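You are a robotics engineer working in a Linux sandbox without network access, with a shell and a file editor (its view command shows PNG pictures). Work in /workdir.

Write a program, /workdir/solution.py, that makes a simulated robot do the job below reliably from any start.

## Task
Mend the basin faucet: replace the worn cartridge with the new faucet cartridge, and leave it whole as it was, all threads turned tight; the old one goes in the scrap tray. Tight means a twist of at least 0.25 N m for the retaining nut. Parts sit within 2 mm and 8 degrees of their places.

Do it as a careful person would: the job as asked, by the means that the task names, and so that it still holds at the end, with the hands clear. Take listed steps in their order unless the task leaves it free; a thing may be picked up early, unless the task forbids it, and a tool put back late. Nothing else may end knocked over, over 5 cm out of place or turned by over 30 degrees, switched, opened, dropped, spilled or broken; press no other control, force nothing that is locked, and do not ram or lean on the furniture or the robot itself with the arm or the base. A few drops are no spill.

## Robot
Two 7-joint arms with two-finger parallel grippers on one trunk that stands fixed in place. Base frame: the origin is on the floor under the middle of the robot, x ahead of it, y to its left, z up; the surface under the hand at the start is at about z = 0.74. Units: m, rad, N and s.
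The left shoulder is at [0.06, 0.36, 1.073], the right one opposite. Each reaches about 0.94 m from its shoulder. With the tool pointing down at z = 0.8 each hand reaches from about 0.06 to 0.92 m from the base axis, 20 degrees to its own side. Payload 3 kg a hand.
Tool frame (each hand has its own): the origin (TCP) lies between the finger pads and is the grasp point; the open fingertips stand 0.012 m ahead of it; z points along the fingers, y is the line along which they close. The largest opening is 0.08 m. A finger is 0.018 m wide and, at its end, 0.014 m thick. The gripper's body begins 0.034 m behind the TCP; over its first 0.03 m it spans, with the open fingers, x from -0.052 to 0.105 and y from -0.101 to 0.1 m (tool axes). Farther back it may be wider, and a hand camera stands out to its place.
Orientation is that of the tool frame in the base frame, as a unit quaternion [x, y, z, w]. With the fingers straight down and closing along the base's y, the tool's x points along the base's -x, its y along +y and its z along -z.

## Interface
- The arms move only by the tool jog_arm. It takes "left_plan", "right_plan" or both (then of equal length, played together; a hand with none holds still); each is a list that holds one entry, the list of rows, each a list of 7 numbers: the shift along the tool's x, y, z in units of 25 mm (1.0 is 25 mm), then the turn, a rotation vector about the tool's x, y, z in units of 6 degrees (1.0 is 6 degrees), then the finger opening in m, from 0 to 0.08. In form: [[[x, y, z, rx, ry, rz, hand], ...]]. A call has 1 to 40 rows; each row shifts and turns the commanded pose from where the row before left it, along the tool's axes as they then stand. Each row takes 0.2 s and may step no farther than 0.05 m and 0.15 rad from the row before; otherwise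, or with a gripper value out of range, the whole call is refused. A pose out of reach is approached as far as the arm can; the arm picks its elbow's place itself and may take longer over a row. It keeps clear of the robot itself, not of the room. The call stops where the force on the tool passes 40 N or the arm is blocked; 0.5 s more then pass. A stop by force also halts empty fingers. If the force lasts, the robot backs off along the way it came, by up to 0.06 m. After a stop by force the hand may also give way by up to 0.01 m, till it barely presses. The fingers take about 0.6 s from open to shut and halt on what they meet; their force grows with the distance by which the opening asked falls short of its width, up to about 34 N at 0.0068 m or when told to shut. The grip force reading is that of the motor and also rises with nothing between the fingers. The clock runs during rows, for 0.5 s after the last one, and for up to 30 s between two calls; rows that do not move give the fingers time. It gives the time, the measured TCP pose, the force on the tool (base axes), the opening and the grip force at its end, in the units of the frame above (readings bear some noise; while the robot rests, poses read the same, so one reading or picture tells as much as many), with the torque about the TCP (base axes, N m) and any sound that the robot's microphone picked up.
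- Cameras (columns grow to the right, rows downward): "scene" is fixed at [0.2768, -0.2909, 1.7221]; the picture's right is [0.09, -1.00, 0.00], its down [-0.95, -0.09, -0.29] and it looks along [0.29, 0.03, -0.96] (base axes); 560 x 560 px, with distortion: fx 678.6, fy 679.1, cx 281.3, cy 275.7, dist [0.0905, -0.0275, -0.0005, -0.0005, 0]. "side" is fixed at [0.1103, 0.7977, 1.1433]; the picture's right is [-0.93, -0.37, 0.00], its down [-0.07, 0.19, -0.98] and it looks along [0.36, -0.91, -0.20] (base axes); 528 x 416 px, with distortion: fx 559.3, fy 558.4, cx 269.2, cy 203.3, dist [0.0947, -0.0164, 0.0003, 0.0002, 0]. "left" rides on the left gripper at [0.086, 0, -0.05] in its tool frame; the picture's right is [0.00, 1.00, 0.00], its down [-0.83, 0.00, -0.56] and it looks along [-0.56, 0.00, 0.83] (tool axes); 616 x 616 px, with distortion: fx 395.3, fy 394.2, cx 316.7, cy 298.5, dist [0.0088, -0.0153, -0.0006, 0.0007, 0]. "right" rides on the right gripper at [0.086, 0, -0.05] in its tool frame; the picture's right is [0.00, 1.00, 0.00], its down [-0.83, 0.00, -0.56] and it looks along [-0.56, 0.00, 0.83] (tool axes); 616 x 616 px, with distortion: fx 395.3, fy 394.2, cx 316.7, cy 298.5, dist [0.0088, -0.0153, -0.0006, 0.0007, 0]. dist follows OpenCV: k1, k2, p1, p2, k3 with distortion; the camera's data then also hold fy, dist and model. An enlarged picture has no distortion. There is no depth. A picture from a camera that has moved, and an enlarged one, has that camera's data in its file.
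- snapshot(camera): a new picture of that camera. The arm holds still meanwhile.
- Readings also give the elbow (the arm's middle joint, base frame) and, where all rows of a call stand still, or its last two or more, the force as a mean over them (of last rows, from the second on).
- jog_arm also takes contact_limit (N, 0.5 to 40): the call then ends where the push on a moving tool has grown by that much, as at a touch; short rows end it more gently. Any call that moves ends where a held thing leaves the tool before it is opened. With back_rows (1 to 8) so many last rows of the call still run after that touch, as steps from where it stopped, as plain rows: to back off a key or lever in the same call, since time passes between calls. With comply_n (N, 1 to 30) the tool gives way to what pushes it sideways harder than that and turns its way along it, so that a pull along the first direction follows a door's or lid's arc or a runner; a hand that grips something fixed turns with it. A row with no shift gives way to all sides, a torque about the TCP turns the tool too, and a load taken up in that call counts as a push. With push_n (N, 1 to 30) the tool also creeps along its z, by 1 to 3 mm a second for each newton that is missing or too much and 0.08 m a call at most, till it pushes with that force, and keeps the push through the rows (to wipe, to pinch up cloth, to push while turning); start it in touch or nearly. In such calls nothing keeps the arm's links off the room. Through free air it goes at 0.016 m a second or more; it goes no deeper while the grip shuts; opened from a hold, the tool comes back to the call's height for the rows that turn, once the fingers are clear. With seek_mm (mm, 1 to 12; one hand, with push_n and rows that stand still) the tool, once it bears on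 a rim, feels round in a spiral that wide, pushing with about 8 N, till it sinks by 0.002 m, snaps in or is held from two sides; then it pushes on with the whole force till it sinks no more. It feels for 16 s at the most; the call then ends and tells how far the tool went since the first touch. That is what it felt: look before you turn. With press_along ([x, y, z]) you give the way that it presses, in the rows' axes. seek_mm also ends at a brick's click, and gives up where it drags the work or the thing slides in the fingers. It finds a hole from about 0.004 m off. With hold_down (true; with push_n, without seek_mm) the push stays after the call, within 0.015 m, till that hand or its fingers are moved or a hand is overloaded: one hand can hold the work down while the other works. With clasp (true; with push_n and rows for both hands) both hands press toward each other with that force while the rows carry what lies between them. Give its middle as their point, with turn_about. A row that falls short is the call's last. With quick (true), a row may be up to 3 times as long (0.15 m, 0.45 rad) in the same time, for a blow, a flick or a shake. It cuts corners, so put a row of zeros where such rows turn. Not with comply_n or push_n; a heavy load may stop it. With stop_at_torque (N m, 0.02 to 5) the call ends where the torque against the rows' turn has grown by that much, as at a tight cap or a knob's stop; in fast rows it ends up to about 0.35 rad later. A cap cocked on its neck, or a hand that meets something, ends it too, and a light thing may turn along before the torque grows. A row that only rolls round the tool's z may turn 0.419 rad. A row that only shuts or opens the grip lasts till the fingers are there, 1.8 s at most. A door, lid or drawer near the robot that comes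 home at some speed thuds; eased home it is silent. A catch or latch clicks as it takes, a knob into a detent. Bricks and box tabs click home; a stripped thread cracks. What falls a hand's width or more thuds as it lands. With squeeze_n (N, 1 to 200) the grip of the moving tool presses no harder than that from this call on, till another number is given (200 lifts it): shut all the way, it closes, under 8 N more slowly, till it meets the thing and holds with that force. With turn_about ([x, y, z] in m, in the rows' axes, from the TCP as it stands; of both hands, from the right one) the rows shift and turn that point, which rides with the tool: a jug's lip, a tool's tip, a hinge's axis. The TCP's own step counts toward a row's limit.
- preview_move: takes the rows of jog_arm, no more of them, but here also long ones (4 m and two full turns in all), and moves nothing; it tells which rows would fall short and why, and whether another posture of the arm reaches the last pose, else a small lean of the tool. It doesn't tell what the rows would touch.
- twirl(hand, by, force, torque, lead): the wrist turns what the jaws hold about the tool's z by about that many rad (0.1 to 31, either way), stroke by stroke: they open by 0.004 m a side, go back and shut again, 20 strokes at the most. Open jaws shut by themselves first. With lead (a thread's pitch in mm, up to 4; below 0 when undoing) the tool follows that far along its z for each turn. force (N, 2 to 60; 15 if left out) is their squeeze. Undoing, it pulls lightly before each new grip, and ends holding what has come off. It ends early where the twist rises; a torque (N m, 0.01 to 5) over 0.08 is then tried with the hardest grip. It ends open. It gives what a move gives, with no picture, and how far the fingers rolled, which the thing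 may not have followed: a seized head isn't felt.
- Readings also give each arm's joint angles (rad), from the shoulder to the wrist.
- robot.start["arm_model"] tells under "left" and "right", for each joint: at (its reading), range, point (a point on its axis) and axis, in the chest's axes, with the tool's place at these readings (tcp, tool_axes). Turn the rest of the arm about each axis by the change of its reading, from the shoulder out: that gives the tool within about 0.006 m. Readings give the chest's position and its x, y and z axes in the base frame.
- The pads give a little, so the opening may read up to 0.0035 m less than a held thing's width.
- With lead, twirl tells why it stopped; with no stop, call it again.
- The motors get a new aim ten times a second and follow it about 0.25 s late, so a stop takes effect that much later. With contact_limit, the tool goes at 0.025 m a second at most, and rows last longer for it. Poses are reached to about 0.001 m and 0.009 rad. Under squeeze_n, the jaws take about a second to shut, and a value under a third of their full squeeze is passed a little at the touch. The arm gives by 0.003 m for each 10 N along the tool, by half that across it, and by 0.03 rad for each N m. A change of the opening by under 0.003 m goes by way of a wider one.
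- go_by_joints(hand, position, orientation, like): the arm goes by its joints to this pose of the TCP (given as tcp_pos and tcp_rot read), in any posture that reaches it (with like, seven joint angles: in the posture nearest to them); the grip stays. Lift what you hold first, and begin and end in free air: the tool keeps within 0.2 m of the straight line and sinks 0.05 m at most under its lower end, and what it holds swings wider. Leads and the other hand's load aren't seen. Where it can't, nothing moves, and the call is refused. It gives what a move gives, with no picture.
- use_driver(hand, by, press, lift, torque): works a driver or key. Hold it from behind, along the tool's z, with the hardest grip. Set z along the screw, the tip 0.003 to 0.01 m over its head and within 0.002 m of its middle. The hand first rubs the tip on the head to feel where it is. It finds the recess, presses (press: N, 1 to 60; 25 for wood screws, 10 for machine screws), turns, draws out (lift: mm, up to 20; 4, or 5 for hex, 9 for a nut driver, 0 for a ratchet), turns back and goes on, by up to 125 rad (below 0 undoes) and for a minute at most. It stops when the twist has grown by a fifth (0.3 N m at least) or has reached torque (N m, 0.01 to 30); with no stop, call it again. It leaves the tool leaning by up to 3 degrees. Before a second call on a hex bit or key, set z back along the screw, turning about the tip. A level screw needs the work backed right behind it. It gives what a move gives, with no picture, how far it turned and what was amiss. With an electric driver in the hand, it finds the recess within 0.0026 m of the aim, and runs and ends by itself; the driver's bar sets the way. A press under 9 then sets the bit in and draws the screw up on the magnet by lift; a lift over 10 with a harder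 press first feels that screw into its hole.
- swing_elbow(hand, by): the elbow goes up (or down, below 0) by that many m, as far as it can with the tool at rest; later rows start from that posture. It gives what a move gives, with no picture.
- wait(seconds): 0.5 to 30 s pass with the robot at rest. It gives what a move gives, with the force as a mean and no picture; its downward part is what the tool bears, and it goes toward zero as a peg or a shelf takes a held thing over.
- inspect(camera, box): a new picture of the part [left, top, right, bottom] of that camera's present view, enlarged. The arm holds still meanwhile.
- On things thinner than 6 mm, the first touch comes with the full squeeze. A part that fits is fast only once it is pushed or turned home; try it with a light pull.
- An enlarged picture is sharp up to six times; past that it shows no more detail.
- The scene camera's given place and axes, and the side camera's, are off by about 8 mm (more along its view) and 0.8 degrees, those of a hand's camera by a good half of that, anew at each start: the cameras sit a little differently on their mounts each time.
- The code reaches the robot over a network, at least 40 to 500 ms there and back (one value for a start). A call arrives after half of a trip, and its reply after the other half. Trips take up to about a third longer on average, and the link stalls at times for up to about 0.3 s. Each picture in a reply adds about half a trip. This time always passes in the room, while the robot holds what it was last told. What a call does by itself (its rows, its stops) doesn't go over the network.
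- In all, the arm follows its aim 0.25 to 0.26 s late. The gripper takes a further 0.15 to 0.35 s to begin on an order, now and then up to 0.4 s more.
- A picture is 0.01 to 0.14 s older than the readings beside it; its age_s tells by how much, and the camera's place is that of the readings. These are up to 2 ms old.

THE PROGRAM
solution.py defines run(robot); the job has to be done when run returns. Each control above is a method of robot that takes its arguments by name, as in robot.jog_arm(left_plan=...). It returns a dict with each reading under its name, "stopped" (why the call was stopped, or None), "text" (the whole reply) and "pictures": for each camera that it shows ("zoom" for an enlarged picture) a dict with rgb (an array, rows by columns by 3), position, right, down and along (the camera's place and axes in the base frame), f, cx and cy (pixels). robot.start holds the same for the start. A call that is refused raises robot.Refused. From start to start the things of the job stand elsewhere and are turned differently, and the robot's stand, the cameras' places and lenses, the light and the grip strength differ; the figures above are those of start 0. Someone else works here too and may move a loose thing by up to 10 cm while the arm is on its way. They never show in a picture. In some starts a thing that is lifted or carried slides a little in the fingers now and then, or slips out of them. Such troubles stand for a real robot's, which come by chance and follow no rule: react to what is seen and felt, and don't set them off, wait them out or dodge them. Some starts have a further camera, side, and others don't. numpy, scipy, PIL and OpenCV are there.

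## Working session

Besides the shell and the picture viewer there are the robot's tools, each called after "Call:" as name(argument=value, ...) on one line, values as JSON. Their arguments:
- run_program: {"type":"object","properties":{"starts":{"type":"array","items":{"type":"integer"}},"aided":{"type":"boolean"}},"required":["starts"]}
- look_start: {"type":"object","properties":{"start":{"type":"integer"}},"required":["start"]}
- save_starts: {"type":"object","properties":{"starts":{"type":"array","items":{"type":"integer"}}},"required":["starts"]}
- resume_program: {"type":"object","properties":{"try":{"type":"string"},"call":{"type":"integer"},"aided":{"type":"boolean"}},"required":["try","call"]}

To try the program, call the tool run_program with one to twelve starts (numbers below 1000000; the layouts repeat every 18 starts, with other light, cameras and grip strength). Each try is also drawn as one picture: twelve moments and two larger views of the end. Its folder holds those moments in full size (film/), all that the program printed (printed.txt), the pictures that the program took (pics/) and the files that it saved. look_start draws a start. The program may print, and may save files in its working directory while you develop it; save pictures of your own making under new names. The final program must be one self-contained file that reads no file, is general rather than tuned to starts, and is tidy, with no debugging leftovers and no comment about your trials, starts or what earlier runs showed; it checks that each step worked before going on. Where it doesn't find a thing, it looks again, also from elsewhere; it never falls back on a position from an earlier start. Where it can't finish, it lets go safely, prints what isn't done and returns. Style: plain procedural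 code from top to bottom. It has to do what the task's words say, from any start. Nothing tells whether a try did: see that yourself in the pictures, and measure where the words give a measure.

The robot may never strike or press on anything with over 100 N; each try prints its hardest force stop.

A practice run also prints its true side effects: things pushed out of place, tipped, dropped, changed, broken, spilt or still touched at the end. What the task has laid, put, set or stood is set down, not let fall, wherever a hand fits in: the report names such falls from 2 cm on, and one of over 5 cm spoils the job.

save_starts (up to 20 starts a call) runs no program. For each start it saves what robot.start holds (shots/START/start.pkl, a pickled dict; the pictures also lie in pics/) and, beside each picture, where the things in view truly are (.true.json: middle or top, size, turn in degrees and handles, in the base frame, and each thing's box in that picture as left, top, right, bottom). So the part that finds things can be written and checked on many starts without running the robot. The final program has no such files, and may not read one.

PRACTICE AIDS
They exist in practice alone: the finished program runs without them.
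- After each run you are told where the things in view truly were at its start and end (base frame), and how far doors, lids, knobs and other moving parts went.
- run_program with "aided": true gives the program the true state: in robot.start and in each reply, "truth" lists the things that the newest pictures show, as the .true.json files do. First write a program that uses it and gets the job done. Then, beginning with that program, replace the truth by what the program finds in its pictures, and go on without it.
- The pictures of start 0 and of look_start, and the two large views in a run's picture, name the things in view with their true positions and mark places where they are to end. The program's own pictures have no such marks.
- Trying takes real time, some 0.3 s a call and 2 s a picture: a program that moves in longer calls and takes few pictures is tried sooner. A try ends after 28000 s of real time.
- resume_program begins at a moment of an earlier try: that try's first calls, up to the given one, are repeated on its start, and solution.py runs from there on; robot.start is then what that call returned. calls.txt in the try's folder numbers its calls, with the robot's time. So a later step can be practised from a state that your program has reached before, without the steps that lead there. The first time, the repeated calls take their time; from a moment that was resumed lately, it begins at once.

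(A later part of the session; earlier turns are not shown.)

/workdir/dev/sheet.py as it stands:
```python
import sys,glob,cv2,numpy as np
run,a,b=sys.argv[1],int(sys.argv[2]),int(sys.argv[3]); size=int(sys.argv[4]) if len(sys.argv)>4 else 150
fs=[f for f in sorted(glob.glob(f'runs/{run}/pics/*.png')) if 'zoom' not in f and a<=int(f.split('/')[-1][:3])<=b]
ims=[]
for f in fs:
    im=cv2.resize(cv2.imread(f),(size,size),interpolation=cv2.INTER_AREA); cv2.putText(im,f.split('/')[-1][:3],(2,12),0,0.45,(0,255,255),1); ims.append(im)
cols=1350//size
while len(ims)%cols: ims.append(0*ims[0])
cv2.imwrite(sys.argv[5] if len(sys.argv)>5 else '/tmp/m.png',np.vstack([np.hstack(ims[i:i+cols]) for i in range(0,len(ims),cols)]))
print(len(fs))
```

Call:
run_program(starts=[427,428,429,430,431,432,434,435,436,437,438,451])

```text
start 427: the program ran to its end; ended at 495 s after 260 calls; force stops 0; side effects: none; picture: runs/071_start427/film.png
truly, at the start (base frame, m): faucet cartridge middle [0.402, -0.034, 0.773], turned -76.0 degrees; retaining nut middle [0.59, -0.32, 0.839], turned -90.0 degrees; faucet lever middle [0.559, -0.32, 0.88], turned -90.0 degrees; worn cartridge middle [0.588, -0.32, 0.843], turned -90.0 degrees; scrap tray top [0.553, -0.141, 0.744], turned -97.0 degrees; number zero tile middle [0.475, 0.017, 0.789], turned -90.0 degrees; number three tile middle [0.475, 0.058, 0.789], turned -90.0 degrees; oak number board middle [0.6, 0.14, 0.757], turned -90.0 degrees; number nine tile middle [0.475, 0.099, 0.789], turned -90.0 degrees; number one tile middle [0.475, 0.14, 0.789], turned -90.0 degrees; number six tile middle [0.475, 0.181, 0.789], turned -90.0 degrees; scrap tray middle [0.553, -0.141, 0.757], turned -97.0 degrees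; leaflet middle [0.781, -0.242, 0.873], turned -102.0 degrees; tile holder middle [0.475, 0.14, 0.754], turned -90.0 degrees; number zero tile middle [0.475, 0.222, 0.789], turned -90.0 degrees; number eight tile middle [0.475, 0.263, 0.789], turned -90.0 degrees
truly, at the end (base frame, m): faucet cartridge middle [0.588, -0.32, 0.843], turned -91.0 degrees; retaining nut middle [0.59, -0.32, 0.839], turned -79.0 degrees; faucet lever middle [0.559, -0.32, 0.88], turned -90.0 degrees; worn cartridge middle [0.55, -0.141, 0.777], turned -93.0 degrees; scrap tray top [0.553, -0.141, 0.744], turned -98.0 degrees; leaflet middle [0.781, -0.242, 0.873], turned -102.0 degrees; scrap tray middle [0.553, -0.141, 0.757], turned -98.0 degrees; number zero tile middle [0.475, 0.222, 0.789], turned -90.0 degrees; number six tile middle [0.475, 0.181, 0.789], turned -90.0 degrees; number eight tile middle [0.475, 0.263, 0.789], turned -90.0 degrees; number one tile middle [0.475, 0.14, 0.789], turned -90.0 degrees; number nine tile middle [0.475, 0.099, 0.789], turned -90.0 degrees; number three tile middle [0.475, 0.058, 0.789], turned -90.0 degrees; number zero tile middle [0.475, 0.017, 0.789], turned -90.0 degrees; tile holder middle [0.475, 0.14, 0.754], turned -90.0 degrees

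start 428: the program ran to its end; ended at 504 s after 268 calls; force stops 0; side effects: none; picture: runs/071_start428/film.png
truly, at the start (base frame, m): faucet cartridge middle [0.434, -0.18, 0.773], turned -111.0 degrees; retaining nut middle [0.54, -0.32, 0.839], turned -90.0 degrees; faucet lever middle [0.509, -0.32, 0.88], turned -90.0 degrees; worn cartridge middle [0.538, -0.32, 0.843], turned -90.0 degrees; scrap tray top [0.575, -0.13, 0.744], turned -87.0 degrees; number zero tile middle [0.425, 0.017, 0.789], turned -90.0 degrees; number three tile middle [0.425, 0.058, 0.789], turned -90.0 degrees; measuring jug middle [0.12, -0.773, 1.02], turned 180.0 degrees; scrap tray middle [0.575, -0.13, 0.757], turned -87.0 degrees; number nine tile middle [0.425, 0.099, 0.789], turned -90.0 degrees; number one tile middle [0.425, 0.14, 0.789], turned -90.0 degrees; oak number board middle [0.55, 0.14, 0.757], turned -90.0 degrees; number six tile middle [0.425, 0.181, 0.789], turned -90.0 degrees; tile holder middle [0.425, 0.14, 0.754], turned -90.0 degrees; number zero tile middle [0.425, 0.222, 0.789], turned -90.0 degrees
truly, at the end (base frame, m): faucet cartridge middle [0.538, -0.32, 0.843], turned -90.0 degrees; retaining nut middle [0.54, -0.32, 0.839], turned -97.0 degrees; faucet lever middle [0.509, -0.32, 0.88], turned -90.0 degrees; worn cartridge middle [0.572, -0.13, 0.777], turned -95.0 degrees; scrap tray top [0.575, -0.13, 0.744], turned -87.0 degrees; leaflet middle [0.769, -0.346, 0.873], turned -88.0 degrees; scrap tray middle [0.575, -0.13, 0.757], turned -87.0 degrees; number one tile middle [0.425, 0.14, 0.789], turned -90.0 degrees; number six tile middle [0.425, 0.181, 0.789], turned -90.0 degrees; number nine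 tile middle [0.425, 0.099, 0.789], turned -90.0 degrees; number zero tile middle [0.425, 0.222, 0.789], turned -90.0 degrees; number three tile middle [0.425, 0.058, 0.789], turned -90.0 degrees; number zero tile middle [0.425, 0.017, 0.789], turned -90.0 degrees; tile holder middle [0.425, 0.14, 0.754], turned -90.0 degrees

start 429: the program ran to its end; ended at 480 s after 256 calls; force stops 0; side effects: none; picture: runs/071_start429/film.png
truly, at the start (base frame, m): faucet cartridge middle [0.542, -0.157, 0.773], turned -107.0 degrees; retaining nut middle [0.64, -0.32, 0.839], turned -90.0 degrees; faucet lever middle [0.609, -0.32, 0.88], turned -90.0 degrees; worn cartridge middle [0.638, -0.32, 0.843], turned -90.0 degrees; scrap tray top [0.675, -0.13, 0.744], turned -87.0 degrees; number zero tile middle [0.525, 0.017, 0.789], turned -90.0 degrees; number three tile middle [0.525, 0.058, 0.789], turned -90.0 degrees; number nine tile middle [0.525, 0.099, 0.789], turned -90.0 degrees; number one tile middle [0.525, 0.14, 0.789], turned -90.0 degrees; number six tile middle [0.525, 0.181, 0.789], turned -90.0 degrees; number zero tile middle [0.525, 0.222, 0.789], turned -90.0 degrees; tile holder middle [0.525, 0.14, 0.754], turned -90.0 degrees; number eight tile middle [0.525, 0.263, 0.789], turned -90.0 degrees
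truly, at the end (base frame, m): faucet cartridge middle [0.638, -0.32, 0.843], turned -90.0 degrees; retaining nut middle [0.64, -0.32, 0.839], turned -89.0 degrees; faucet lever middle [0.609, -0.32, 0.88], turned -91.0 degrees; worn cartridge middle [0.675, -0.13, 0.777], turned -95.0 degrees; scrap tray top [0.675, -0.13, 0.744], turned -87.0 degrees; leaflet middle [0.858, -0.193, 0.873], turned -90.0 degrees; scrap tray middle [0.675, -0.13, 0.757], turned -87.0 degrees; number zero tile middle [0.525, 0.017, 0.789], turned -90.0 degrees; number nine tile middle [0.525, 0.099, 0.789], turned -90.0 degrees; number one tile middle [0.525, 0.14, 0.789], turned -90.0 degrees; number three tile middle [0.525, 0.058, 0.789], turned -90.0 degrees; number six tile middle [0.525, 0.181, 0.789], turned -90.0 degrees

start 430: the program ran to its end; ended at 598 s after 284 calls; force stops 0; side effects: none; picture: runs/071_start430/film.png
truly, at the start (base frame, m): faucet cartridge middle [0.468, -0.193, 0.773], turned 168.0 degrees; retaining nut middle [0.64, -0.32, 0.839], turned -90.0 degrees; faucet lever middle [0.609, -0.32, 0.88], turned -90.0 degrees; worn cartridge middle [0.638, -0.32, 0.843], turned -90.0 degrees; scrap tray top [0.623, -0.132, 0.744], turned -89.0 degrees; number zero tile middle [0.525, 0.017, 0.789], turned -90.0 degrees; number three tile middle [0.525, 0.058, 0.789], turned -90.0 degrees; number nine tile middle [0.525, 0.099, 0.789], turned -90.0 degrees; number one tile middle [0.525, 0.14, 0.789], turned -90.0 degrees; number six tile middle [0.525, 0.181, 0.789], turned -90.0 degrees; tile holder middle [0.525, 0.14, 0.754], turned -90.0 degrees; oak number board middle [0.65, 0.14, 0.757], turned -90.0 degrees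; number zero tile middle [0.525, 0.222, 0.789], turned -90.0 degrees; scrap tray middle [0.623, -0.132, 0.757], turned -89.0 degrees; number eight tile middle [0.525, 0.263, 0.789], turned -90.0 degrees
truly, at the end (base frame, m): faucet cartridge middle [0.639, -0.32, 0.843], turned -90.0 degrees; retaining nut middle [0.64, -0.32, 0.839], turned -112.0 degrees; faucet lever middle [0.609, -0.32, 0.88], turned -90.0 degrees; worn cartridge middle [0.622, -0.134, 0.777], turned -85.0 degrees; scrap tray top [0.623, -0.132, 0.744], turned -89.0 degrees; leaflet middle [0.818, -0.422, 0.873], turned -91.0 degrees; scrap tray middle [0.623, -0.132, 0.757], turned -89.0 degrees; number six tile middle [0.525, 0.181, 0.789], turned -90.0 degrees; number one tile middle [0.525, 0.14, 0.789], turned -90.0 degrees; number zero tile middle [0.525, 0.222, 0.789], turned -90.0 degrees; number nine tile middle [0.525, 0.099, 0.789], turned -90.0 degrees; number eight tile middle [0.525, 0.263, 0.789], turned -90.0 degrees; number zero tile middle [0.525, 0.017, 0.789], turned -90.0 degrees; number three tile middle [0.525, 0.058, 0.789], turned -90.0 degrees; tile holder middle [0.525, 0.14, 0.754], turned -90.0 degrees

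start 431: the program ran to its end; ended at 515 s after 253 calls; force stops 0; side effects: none; picture: runs/071_start431/film.png
truly, at the start (base frame, m): faucet cartridge middle [0.471, -0.378, 0.773], turned 175.0 degrees; retaining nut middle [0.54, -0.32, 0.839], turned -90.0 degrees; faucet lever middle [0.509, -0.32, 0.88], turned -90.0 degrees; worn cartridge middle [0.538, -0.32, 0.843], turned -90.0 degrees; scrap tray top [0.575, -0.13, 0.744], turned -87.0 degrees; number zero tile middle [0.425, 0.017, 0.789], turned -90.0 degrees; number three tile middle [0.425, 0.058, 0.789], turned -90.0 degrees; number nine tile middle [0.425, 0.099, 0.789], turned -90.0 degrees; number one tile middle [0.425, 0.14, 0.789], turned -90.0 degrees; number six tile middle [0.425, 0.181, 0.789], turned -90.0 degrees; tile holder middle [0.425, 0.14, 0.754], turned -90.0 degrees; scrap tray middle [0.575, -0.13, 0.757], turned -87.0 degrees; number zero tile middle [0.425, 0.222, 0.789], turned -90.0 degrees; oak number board middle [0.55, 0.14, 0.757], turned -90.0 degrees; number eight tile middle [0.425, 0.263, 0.789], turned -90.0 degrees; measuring jug middle [0.12, -0.773, 1.02], turned 180.0 degrees
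truly, at the end (base frame, m): faucet cartridge middle [0.538, -0.32, 0.843], turned -90.0 degrees; retaining nut middle [0.54, -0.32, 0.839], turned -91.0 degrees; faucet lever middle [0.509, -0.32, 0.88], turned -89.0 degrees; worn cartridge middle [0.575, -0.13, 0.777], turned -95.0 degrees; scrap tray top [0.575, -0.13, 0.744], turned -87.0 degrees; leaflet middle [0.775, -0.224, 0.873], turned -93.0 degrees; scrap tray middle [0.575, -0.13, 0.757], turned -87.0 degrees; number nine tile middle [0.425, 0.099, 0.789], turned -90.0 degrees; number one tile middle [0.425, 0.14, 0.789], turned -90.0 degrees; number three tile middle [0.425, 0.058, 0.789], turned -90.0 degrees; number six tile middle [0.425, 0.181, 0.789], turned -90.0 degrees; number zero tile middle [0.425, 0.017, 0.789], turned -90.0 degrees; number zero tile middle [0.425, 0.222, 0.789], turned -90.0 degrees; number eight tile middle [0.425, 0.263, 0.789], turned -90.0 degrees; tile holder middle [0.425, 0.14, 0.754], turned -90.0 degrees

start 432: the program ran to its end; ended at 576 s after 324 calls; force stops 0; side effects: none; picture: runs/071_start432/film.png
truly, at the start (base frame, m): faucet cartridge middle [0.546, -0.277, 0.773], turned -152.0 degrees; retaining nut middle [0.64, -0.32, 0.839], turned -90.0 degrees; faucet lever middle [0.609, -0.32, 0.88], turned -90.0 degrees; worn cartridge middle [0.638, -0.32, 0.843], turned -90.0 degrees; scrap tray top [0.554, -0.123, 0.744], turned -123.0 degrees; number zero tile middle [0.525, 0.017, 0.789], turned -90.0 degrees; number three tile middle [0.525, 0.058, 0.789], turned -90.0 degrees; number nine tile middle [0.525, 0.099, 0.789], turned -90.0 degrees; measuring jug middle [0.22, -0.773, 1.02], turned 180.0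 degrees; number one tile middle [0.525, 0.14, 0.789], turned -90.0 degrees; scrap tray middle [0.554, -0.123, 0.757], turned -123.0 degrees; number six tile middle [0.525, 0.181, 0.789], turned -90.0 degrees; tile holder middle [0.525, 0.14, 0.754], turned -90.0 degrees; number zero tile middle [0.525, 0.222, 0.789], turned -90.0 degrees; oak number board middle [0.65, 0.14, 0.757], turned -90.0 degrees; number eight tile middle [0.525, 0.263, 0.789], turned -90.0 degrees
truly, at the end (base frame, m): faucet cartridge middle [0.638, -0.321, 0.843], turned -90.0 degrees; retaining nut middle [0.64, -0.32, 0.839], turned -85.0 degrees; faucet lever middle [0.609, -0.32, 0.88], turned -90.0 degrees; worn cartridge middle [0.552, -0.123, 0.777], turned -87.0 degrees; scrap tray top [0.554, -0.123, 0.744], turned -123.0 degrees; leaflet middle [0.834, -0.388, 0.873], turned -95.0 degrees; scrap tray middle [0.554, -0.123, 0.757], turned -123.0 degrees; number one tile middle [0.525, 0.14, 0.789], turned -90.0 degrees; number six tile middle [0.525, 0.181, 0.789], turned -90.0 degrees; number nine tile middle [0.525, 0.099, 0.789], turned -90.0 degrees; number zero tile middle [0.525, 0.017, 0.789], turned -90.0 degrees; number zero tile middle [0.525, 0.222, 0.789], turned -90.0 degrees; number three tile middle [0.525, 0.058, 0.789], turned -90.0 degrees; number eight tile middle [0.525, 0.263, 0.789], turned -90.0 degrees

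start 434: the program ran to its end; ended at 481 s after 250 calls; force stops 0; side effects: none; picture: runs/071_start434/film.png
truly, at the start (base frame, m): faucet cartridge middle [0.463, -0.182, 0.773], turned -138.0 degrees; retaining nut middle [0.64, -0.32, 0.839], turned -90.0 degrees; faucet lever middle [0.609, -0.32, 0.88], turned -90.0 degrees; worn cartridge middle [0.638, -0.32, 0.843], turned -90.0 degrees; scrap tray top [0.675, -0.13, 0.744], turned -87.0 degrees; number zero tile middle [0.525, 0.017, 0.789], turned -90.0 degrees; number three tile middle [0.525, 0.058, 0.789], turned -90.0 degrees; number nine tile middle [0.525, 0.099, 0.789], turned -90.0 degrees; number one tile middle [0.525, 0.14, 0.789], turned -90.0 degrees; number six tile middle [0.525, 0.181, 0.789], turned -90.0 degrees; tile holder middle [0.525, 0.14, 0.754], turned -90.0 degrees; number zero tile middle [0.525, 0.222, 0.789], turned -90.0 degrees; number eight tile middle [0.525, 0.263, 0.789], turned -90.0 degrees; oak number board middle [0.65, 0.14, 0.757], turned -90.0 degrees; measuring jug middle [0.22, -0.773, 1.02], turned 180.0 degrees; scrap tray middle [0.675, -0.13, 0.757], turned -87.0 degrees
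truly, at the end (base frame, m): faucet cartridge middle [0.638, -0.32, 0.843], turned -90.0 degrees; retaining nut middle [0.64, -0.32, 0.839], turned -85.0 degrees; faucet lever middle [0.609, -0.32, 0.88], turned -90.0 degrees; worn cartridge middle [0.675, -0.131, 0.777], turned -93.0 degrees; scrap tray top [0.675, -0.13, 0.744], turned -87.0 degrees; leaflet middle [0.876, -0.365, 0.873], turned -92.0 degrees; scrap tray middle [0.675, -0.13, 0.757], turned -87.0 degrees; number zero tile middle [0.525, 0.017, 0.789], turned -90.0 degrees; number one tile middle [0.525, 0.14, 0.789], turned -90.0 degrees; number nine tile middle [0.525, 0.099, 0.789], turned -90.0 degrees; number six tile middle [0.525, 0.181, 0.789], turned -90.0 degrees; number three tile middle [0.525, 0.058, 0.789], turned -90.0 degrees; number zero tile middle [0.525, 0.222, 0.789], turned -90.0 degrees; number eight tile middle [0.525, 0.263, 0.789], turned -90.0 degrees

start 435: the program ran to its end; ended at 472 s after 252 calls; force stops 0; side effects: none; picture: runs/071_start435/film.png
truly, at the start (base frame, m): faucet cartridge middle [0.535, -0.375, 0.773], turned -171.0 degrees; retaining nut middle [0.64, -0.32, 0.839], turned -90.0 degrees; faucet lever middle [0.609, -0.32, 0.88], turned -90.0 degrees; worn cartridge middle [0.638, -0.32, 0.843], turned -90.0 degrees; scrap tray top [0.643, -0.144, 0.744], turned 81.0 degrees; number zero tile middle [0.525, 0.017, 0.789], turned -90.0 degrees; number three tile middle [0.525, 0.058, 0.789], turned -90.0 degrees; number nine tile middle [0.525, 0.099, 0.789], turned -90.0 degrees; number one tile middle [0.525, 0.14, 0.789], turned -90.0 degrees; number six tile middle [0.525, 0.181, 0.789], turned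 -90.0 degrees; tile holder middle [0.525, 0.14, 0.754], turned -90.0 degrees; number zero tile middle [0.525, 0.222, 0.789], turned -90.0 degrees; scrap tray middle [0.643, -0.144, 0.757], turned 81.0 degrees; oak number board middle [0.65, 0.14, 0.757], turned -90.0 degrees
truly, at the end (base frame, m): faucet cartridge middle [0.638, -0.32, 0.843], turned -90.0 degrees; retaining nut middle [0.64, -0.32, 0.839], turned -83.0 degrees; faucet lever middle [0.609, -0.32, 0.88], turned -90.0 degrees; worn cartridge middle [0.643, -0.144, 0.777], turned -86.0 degrees; scrap tray top [0.643, -0.144, 0.744], turned 81.0 degrees; leaflet middle [0.857, -0.235, 0.873], turned -89.0 degrees; scrap tray middle [0.643, -0.144, 0.757], turned 81.0 degrees; number zero tile middle [0.525, 0.017, 0.789], turned -90.0 degrees; number one tile middle [0.525, 0.14, 0.789], turned -90.0 degrees; number nine tile middle [0.525, 0.099, 0.789], turned -90.0 degrees; number six tile middle [0.525, 0.181, 0.789], turned -90.0 degrees; number three tile middle [0.525, 0.058, 0.789], turned -90.0 degrees; number zero tile middle [0.525, 0.222, 0.789], turned -90.0 degrees; number eight tile middle [0.525, 0.263, 0.789], turned -90.0 degrees

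start 436: the program ran to its end; ended at 594 s after 263 calls; force stops 0; side effects: none; picture: runs/071_start436/film.png
truly, at the start (base frame, m): faucet cartridge middle [0.463, -0.22, 0.773], turned 121.0 degrees; retaining nut middle [0.64, -0.32, 0.839], turned -90.0 degrees; faucet lever middle [0.609, -0.32, 0.88], turned -90.0 degrees; worn cartridge middle [0.638, -0.32, 0.843], turned -90.0 degrees; scrap tray top [0.591, -0.144, 0.744], turned -75.0 degrees; number zero tile middle [0.525, 0.017, 0.789], turned -90.0 degrees; number three tile middle [0.525, 0.058, 0.789], turned -90.0 degrees; number nine tile middle [0.525, 0.099, 0.789], turned -90.0 degrees; number one tile middle [0.525, 0.14, 0.789], turned -90.0 degrees; number six tile middle [0.525, 0.181, 0.789], turned -90.0 degrees; measuring jug middle [0.22, -0.773, 1.02], turned 180.0 degrees
truly, at the end (base frame, m): faucet cartridge middle [0.638, -0.32, 0.843], turned -90.0 degrees; retaining nut middle [0.64, -0.32, 0.839], turned -76.0 degrees; faucet lever middle [0.609, -0.32, 0.88], turned -90.0 degrees; worn cartridge middle [0.591, -0.144, 0.777], turned -93.0 degrees; scrap tray top [0.591, -0.144, 0.744], turned -75.0 degrees; leaflet middle [0.816, -0.253, 0.873], turned -100.0 degrees; scrap tray middle [0.591, -0.144, 0.757], turned -75.0 degrees; number zero tile middle [0.525, 0.017, 0.789], turned -90.0 degrees

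start 437: the program ran to its end; ended at 505 s after 248 calls; force stops 0; side effects: none; picture: runs/071_start437/film.png
truly, at the start (base frame, m): faucet cartridge middle [0.426, -0.095, 0.773], turned -133.0 degrees; retaining nut middle [0.59, -0.32, 0.839], turned -90.0 degrees; faucet lever middle [0.559, -0.32, 0.88], turned -90.0 degrees; worn cartridge middle [0.588, -0.32, 0.843], turned -90.0 degrees; scrap tray top [0.58, -0.132, 0.744], turned 124.0 degrees; number zero tile middle [0.475, 0.017, 0.789], turned -90.0 degrees; number three tile middle [0.475, 0.058, 0.789], turned -90.0 degrees; number nine tile middle [0.475, 0.099, 0.789], turned -90.0 degrees; oak number board middle [0.6, 0.14, 0.757], turned -90.0 degrees; number one tile middle [0.475, 0.14, 0.789], turned -90.0 degrees; scrap tray middle [0.58, -0.132, 0.757], turned 124.0 degrees; number six tile middle [0.475, 0.181, 0.789], turned -90.0 degrees; tile holder middle [0.475, 0.14, 0.754], turned -90.0 degrees; leaflet middle [0.796, -0.243, 0.873], turned -88.0 degrees; number zero tile middle [0.475, 0.222, 0.789], turned -90.0 degrees; number eight tile middle [0.475, 0.263, 0.789], turned -90.0 degrees
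truly, at the end (base frame, m): faucet cartridge middle [0.588, -0.32, 0.843], turned -90.0 degrees; retaining nut middle [0.59, -0.32, 0.839], turned -86.0 degrees; faucet lever middle [0.559, -0.32, 0.88], turned -90.0 degrees; worn cartridge middle [0.58, -0.132, 0.777], turned -94.0 degrees; scrap tray top [0.58, -0.132, 0.744], turned 124.0 degrees; leaflet middle [0.796, -0.243, 0.873], turned -88.0 degrees; scrap tray middle [0.58, -0.132, 0.757], turned 124.0 degrees; number six tile middle [0.475, 0.181, 0.789], turned -90.0 degrees; number zero tile middle [0.475, 0.222, 0.789], turned -90.0 degrees; number one tile middle [0.475, 0.14, 0.789], turned -90.0 degrees; number eight tile middle [0.475, 0.263, 0.789], turned -90.0 degrees; number nine tile middle [0.475, 0.099, 0.789], turned -90.0 degrees; number three tile middle [0.475, 0.058, 0.789], turned -90.0 degrees; number zero tile middle [0.475, 0.017, 0.789], turned -90.0 degrees; tile holder middle [0.475, 0.14, 0.754], turned -90.0 degrees

start 438: the program ran to its end; ended at 563 s after 261 calls; force stops 0; side effects: none; picture: runs/071_start438/film.png
truly, at the start (base frame, m): faucet cartridge middle [0.405, -0.22, 0.773], turned 171.0 degrees; retaining nut middle [0.54, -0.32, 0.839], turned -90.0 degrees; faucet lever middle [0.509, -0.32, 0.88], turned -90.0 degrees; worn cartridge middle [0.538, -0.32, 0.843], turned -90.0 degrees; scrap tray top [0.575, -0.13, 0.744], turned -87.0 degrees; number zero tile middle [0.425, 0.017, 0.789], turned -90.0 degrees; number three tile middle [0.425, 0.058, 0.789], turned -90.0 degrees; number nine tile middle [0.425, 0.099, 0.789], turned -90.0 degrees; number one tile middle [0.425, 0.14, 0.789], turned -90.0 degrees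; scrap tray middle [0.575, -0.13, 0.757], turned -87.0 degrees; oak number board middle [0.55, 0.14, 0.757], turned -90.0 degrees; number six tile middle [0.425, 0.181, 0.789], turned -90.0 degrees; tile holder middle [0.425, 0.14, 0.754], turned -90.0 degrees; measuring jug middle [0.12, -0.773, 1.02], turned 180.0 degrees; number zero tile middle [0.425, 0.222, 0.789], turned -90.0 degrees
truly, at the end (base frame, m): faucet cartridge middle [0.539, -0.32, 0.843], turned -90.0 degrees; retaining nut middle [0.54, -0.32, 0.839], turned -93.0 degrees; faucet lever middle [0.509, -0.32, 0.88], turned -90.0 degrees; worn cartridge middle [0.573, -0.131, 0.777], turned -92.0 degrees; scrap tray top [0.575, -0.13, 0.744], turned -87.0 degrees; leaflet middle [0.781, -0.284, 0.873], turned -94.0 degrees; scrap tray middle [0.575, -0.13, 0.757], turned -87.0 degrees; number one tile middle [0.425, 0.14, 0.789], turned -90.0 degrees; number six tile middle [0.425, 0.181, 0.789], turned -90.0 degrees; number nine tile middle [0.425, 0.099, 0.789], turned -90.0 degrees; number zero tile middle [0.425, 0.222, 0.789], turned -90.0 degrees; number three tile middle [0.425, 0.058, 0.789], turned -90.0 degrees; number zero tile middle [0.425, 0.017, 0.789], turned -90.0 degrees; tile holder middle [0.425, 0.14, 0.754], turned -90.0 degrees

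start 451: the program ran to its end; ended at 1943 s after 604 calls; force stops 0; side effects: none; picture: runs/071_start451/film.png
truly, at the start (base frame, m): faucet cartridge middle [0.685, 0.191, 0.773], turned 175.0 degrees; retaining nut middle [0.75, 0.297, 0.839], turned -45.0 degrees; faucet lever middle [0.728, 0.275, 0.88], turned -45.0 degrees; worn cartridge middle [0.748, 0.296, 0.843], turned -45.0 degrees; scrap tray top [0.64, 0.456, 0.744], turned -42.0 degrees; number three tile middle [0.401, 0.483, 0.789], turned -45.0 degrees; number nine tile middle [0.372, 0.512, 0.789], turned -45.0 degrees; number zero tile middle [0.43, 0.454, 0.789], turned -45.0 degrees; number one tile middle [0.343, 0.541, 0.789], turned -45.0 degrees; number six tile middle [0.314, 0.57, 0.789], turned -45.0 degrees; oak number board middle [0.431, 0.629, 0.757], turned -45.0 degrees; measuring jug middle [0.773, -0.32, 1.02], turned -135.0 degrees; tile holder middle [0.343, 0.541, 0.754], turned -45.0 degrees
truly, at the end (base frame, m): faucet cartridge middle [0.749, 0.295, 0.843], turned -45.0 degrees; retaining nut middle [0.701, 0.251, 0.752], turned -121.0 degrees; faucet lever middle [0.602, 0.313, 0.756], turned -117.0 degrees; worn cartridge middle [0.641, 0.456, 0.777], turned -44.0 degrees; scrap tray top [0.64, 0.456, 0.744], turned -42.0 degrees; scrap tray middle [0.64, 0.456, 0.757], turned -42.0 degrees; leaflet middle [0.931, 0.456, 0.873], turned -44.0 degrees; number zero tile middle [0.43, 0.454, 0.789], turned -45.0 degrees; number three tile middle [0.401, 0.483, 0.789], turned -45.0 degrees
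Stopped: GiveUp('the nut could not be brought to its place')
Not done: screw the nut tight; press the lever on
```

```bash
cd /workdir; for d in runs/071_*; do echo "$d: $(ls $d/pics/*.png | grep -vc zoom) $(cat $d/printed.txt | head -3)"; done
```

```text
runs/071_start427: 54 
runs/071_start428: 59 
runs/071_start429: 57 
runs/071_start430: 57 
runs/071_start431: 56 
runs/071_start432: 67 
runs/071_start434: 55 
runs/071_start435: 56 
runs/071_start436: 56 
runs/071_start437: 55 
runs/071_start438: 56 
runs/071_start451: 163 Stopped: GiveUp('the nut could not be brought to its place')
Not done: screw the nut tight; press the lever on
```

```bash
cd /workdir && md5sum solution.py && timeout 60 python dev/sheet.py 071_start451 100 300 135; ls -d */071_start451* 2>/dev/null; cat */071_start451*/printed.txt 2>/dev/null | tail -20
```

```text
05e1e9298f8a27c55e9dd6990865649b  solution.py
36
runs/071_start451
Stopped: GiveUp('the nut could not be brought to its place')
Not done: screw the nut tight; press the lever on
```

View /tmp/m.png

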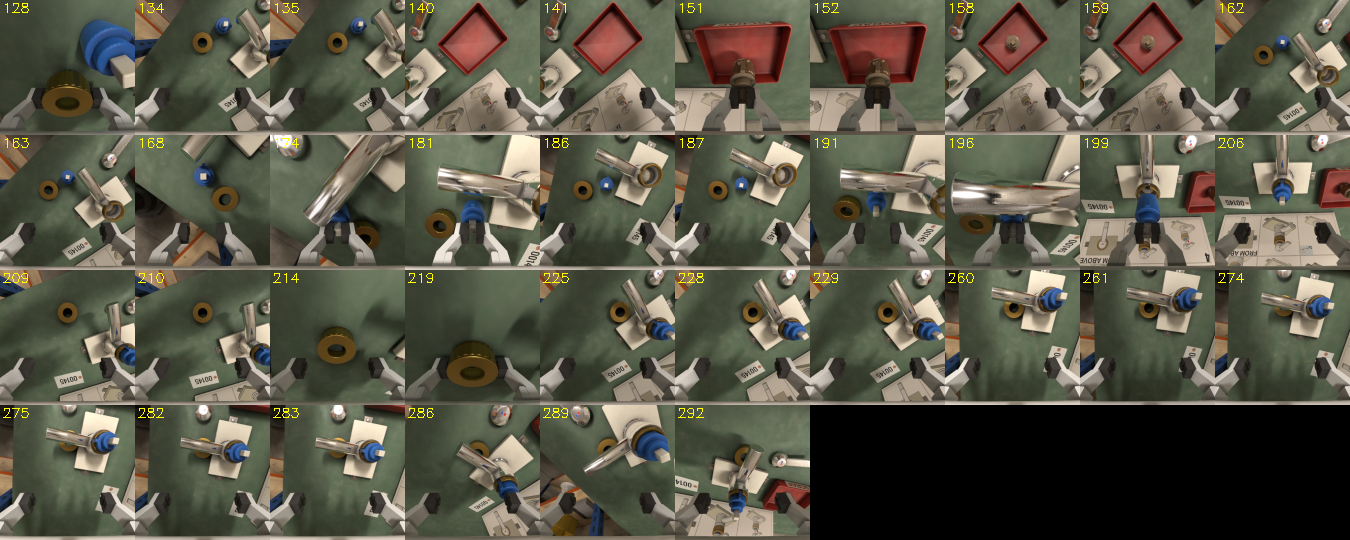

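```bash
cd /workdir/runs; ls 071_start451; sed -n '215,230p' 071_start451/calls.txt | cut -c1-260; echo; for d in 071_start*; do [ -d $d ] && echo "$d calls=$(wc -l < $d/calls.txt) $(grep -ciE 'slip|left the|leaves|thud|lost' $d/calls.txt) :: $(tail -1 $d/printed.txt)"; done; grep -iE 'slip|left the|leaves|thud|lost' 071_start*/calls.txt | cut -c1-240 | head -30
```

```text
calls.txt
film
film.png
pics
printed.txt
solution.py
215 410.5 s preview_move
216 411.3 s preview_move
217 415.7 s jog_arm
218 418.4 s jog_arm
219 420.4 s jog_arm
220 421.3 s jog_arm
221 423.7 s jog_arm
222 426.1 s jog_arm
223 426.1 s snapshot
224 426.7 s snapshot
225 426.8 s inspect
226 456.9 s preview_move
227 456.9 s preview_move
228 458.4 s preview_move
229 458.4 s preview_move
230 463.5 s jog_arm

071_start427 calls=260 0 :: 
071_start428 calls=268 0 :: 
071_start429 calls=256 0 :: 
071_start430 calls=284 0 :: 
071_start431 calls=253 0 :: 
071_start432 calls=324 0 :: 
071_start434 calls=250 0 :: 
071_start435 calls=252 0 :: 
071_start436 calls=263 0 :: 
071_start437 calls=248 0 :: 
071_start438 calls=261 0 :: 
071_start451 calls=604 0 :: Not done: screw the nut tight; press the lever on
```

```bash
cd /workdir; timeout 60 python dev/sheet.py 071_start432 0 999 135 && cp /tmp/m.png /tmp/m432.png; timeout 60 python dev/sheet.py 071_start430 0 999 135 && cp /tmp/m.png /tmp/m430.png
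```

```text
67
57
```

View /tmp/m432.png

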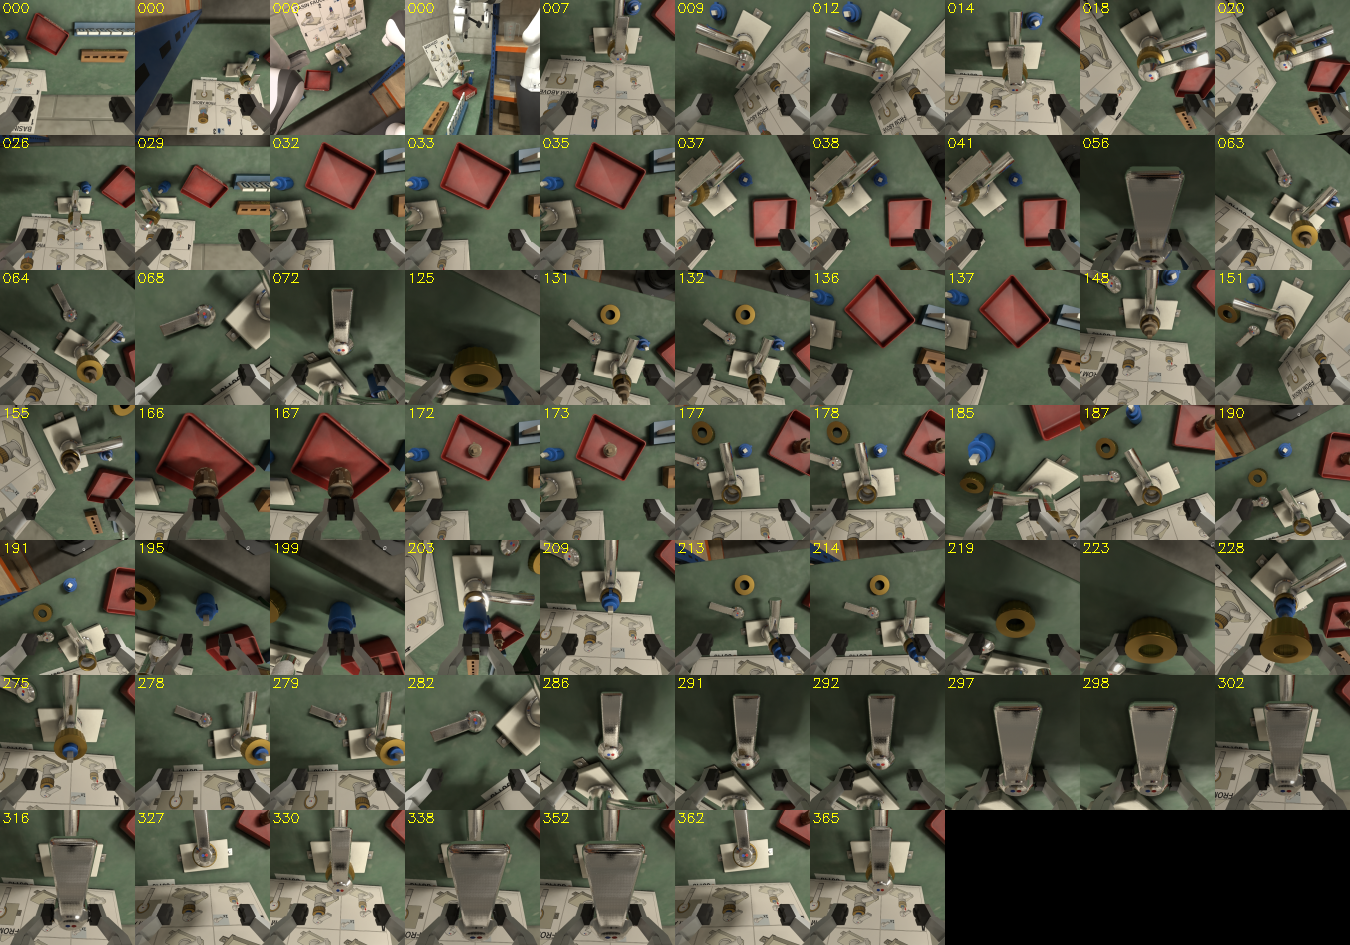

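View /tmp/m430.png

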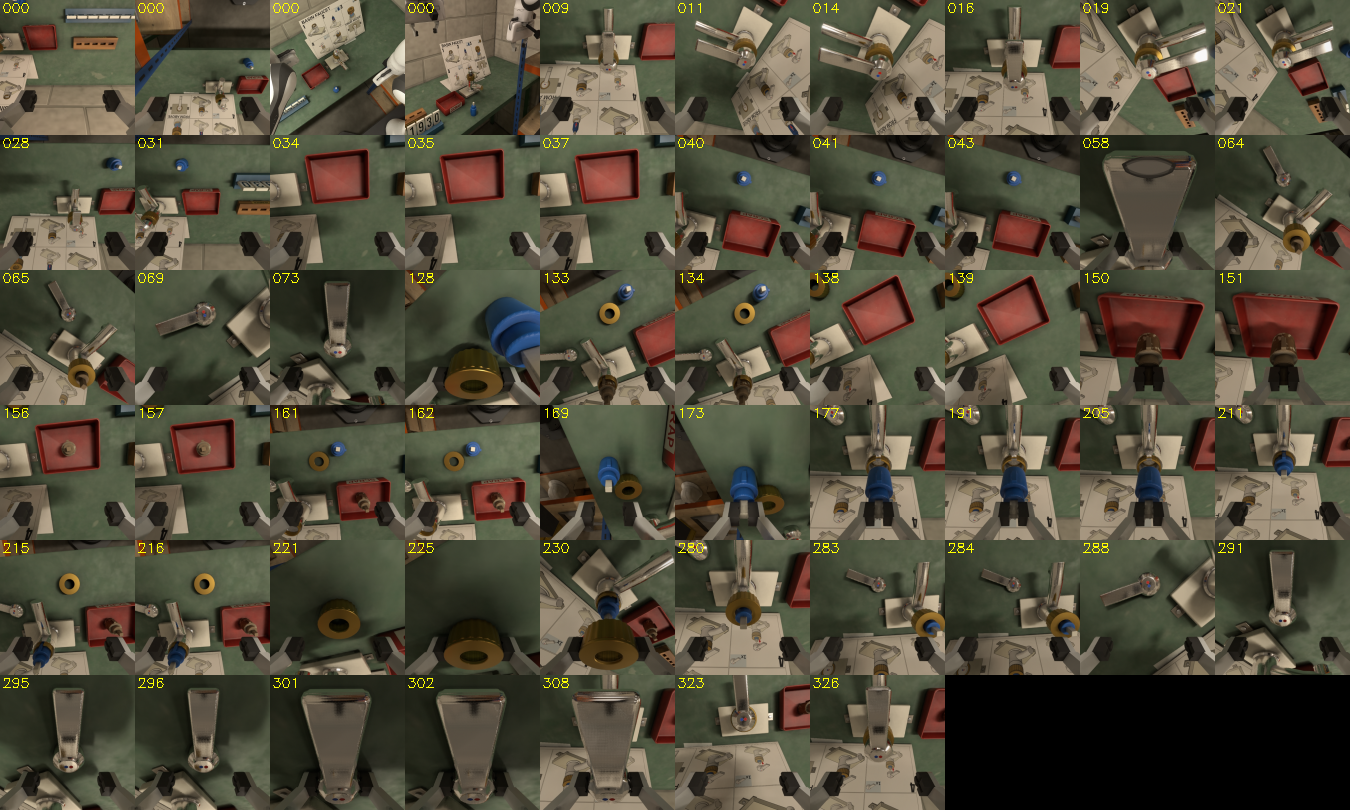

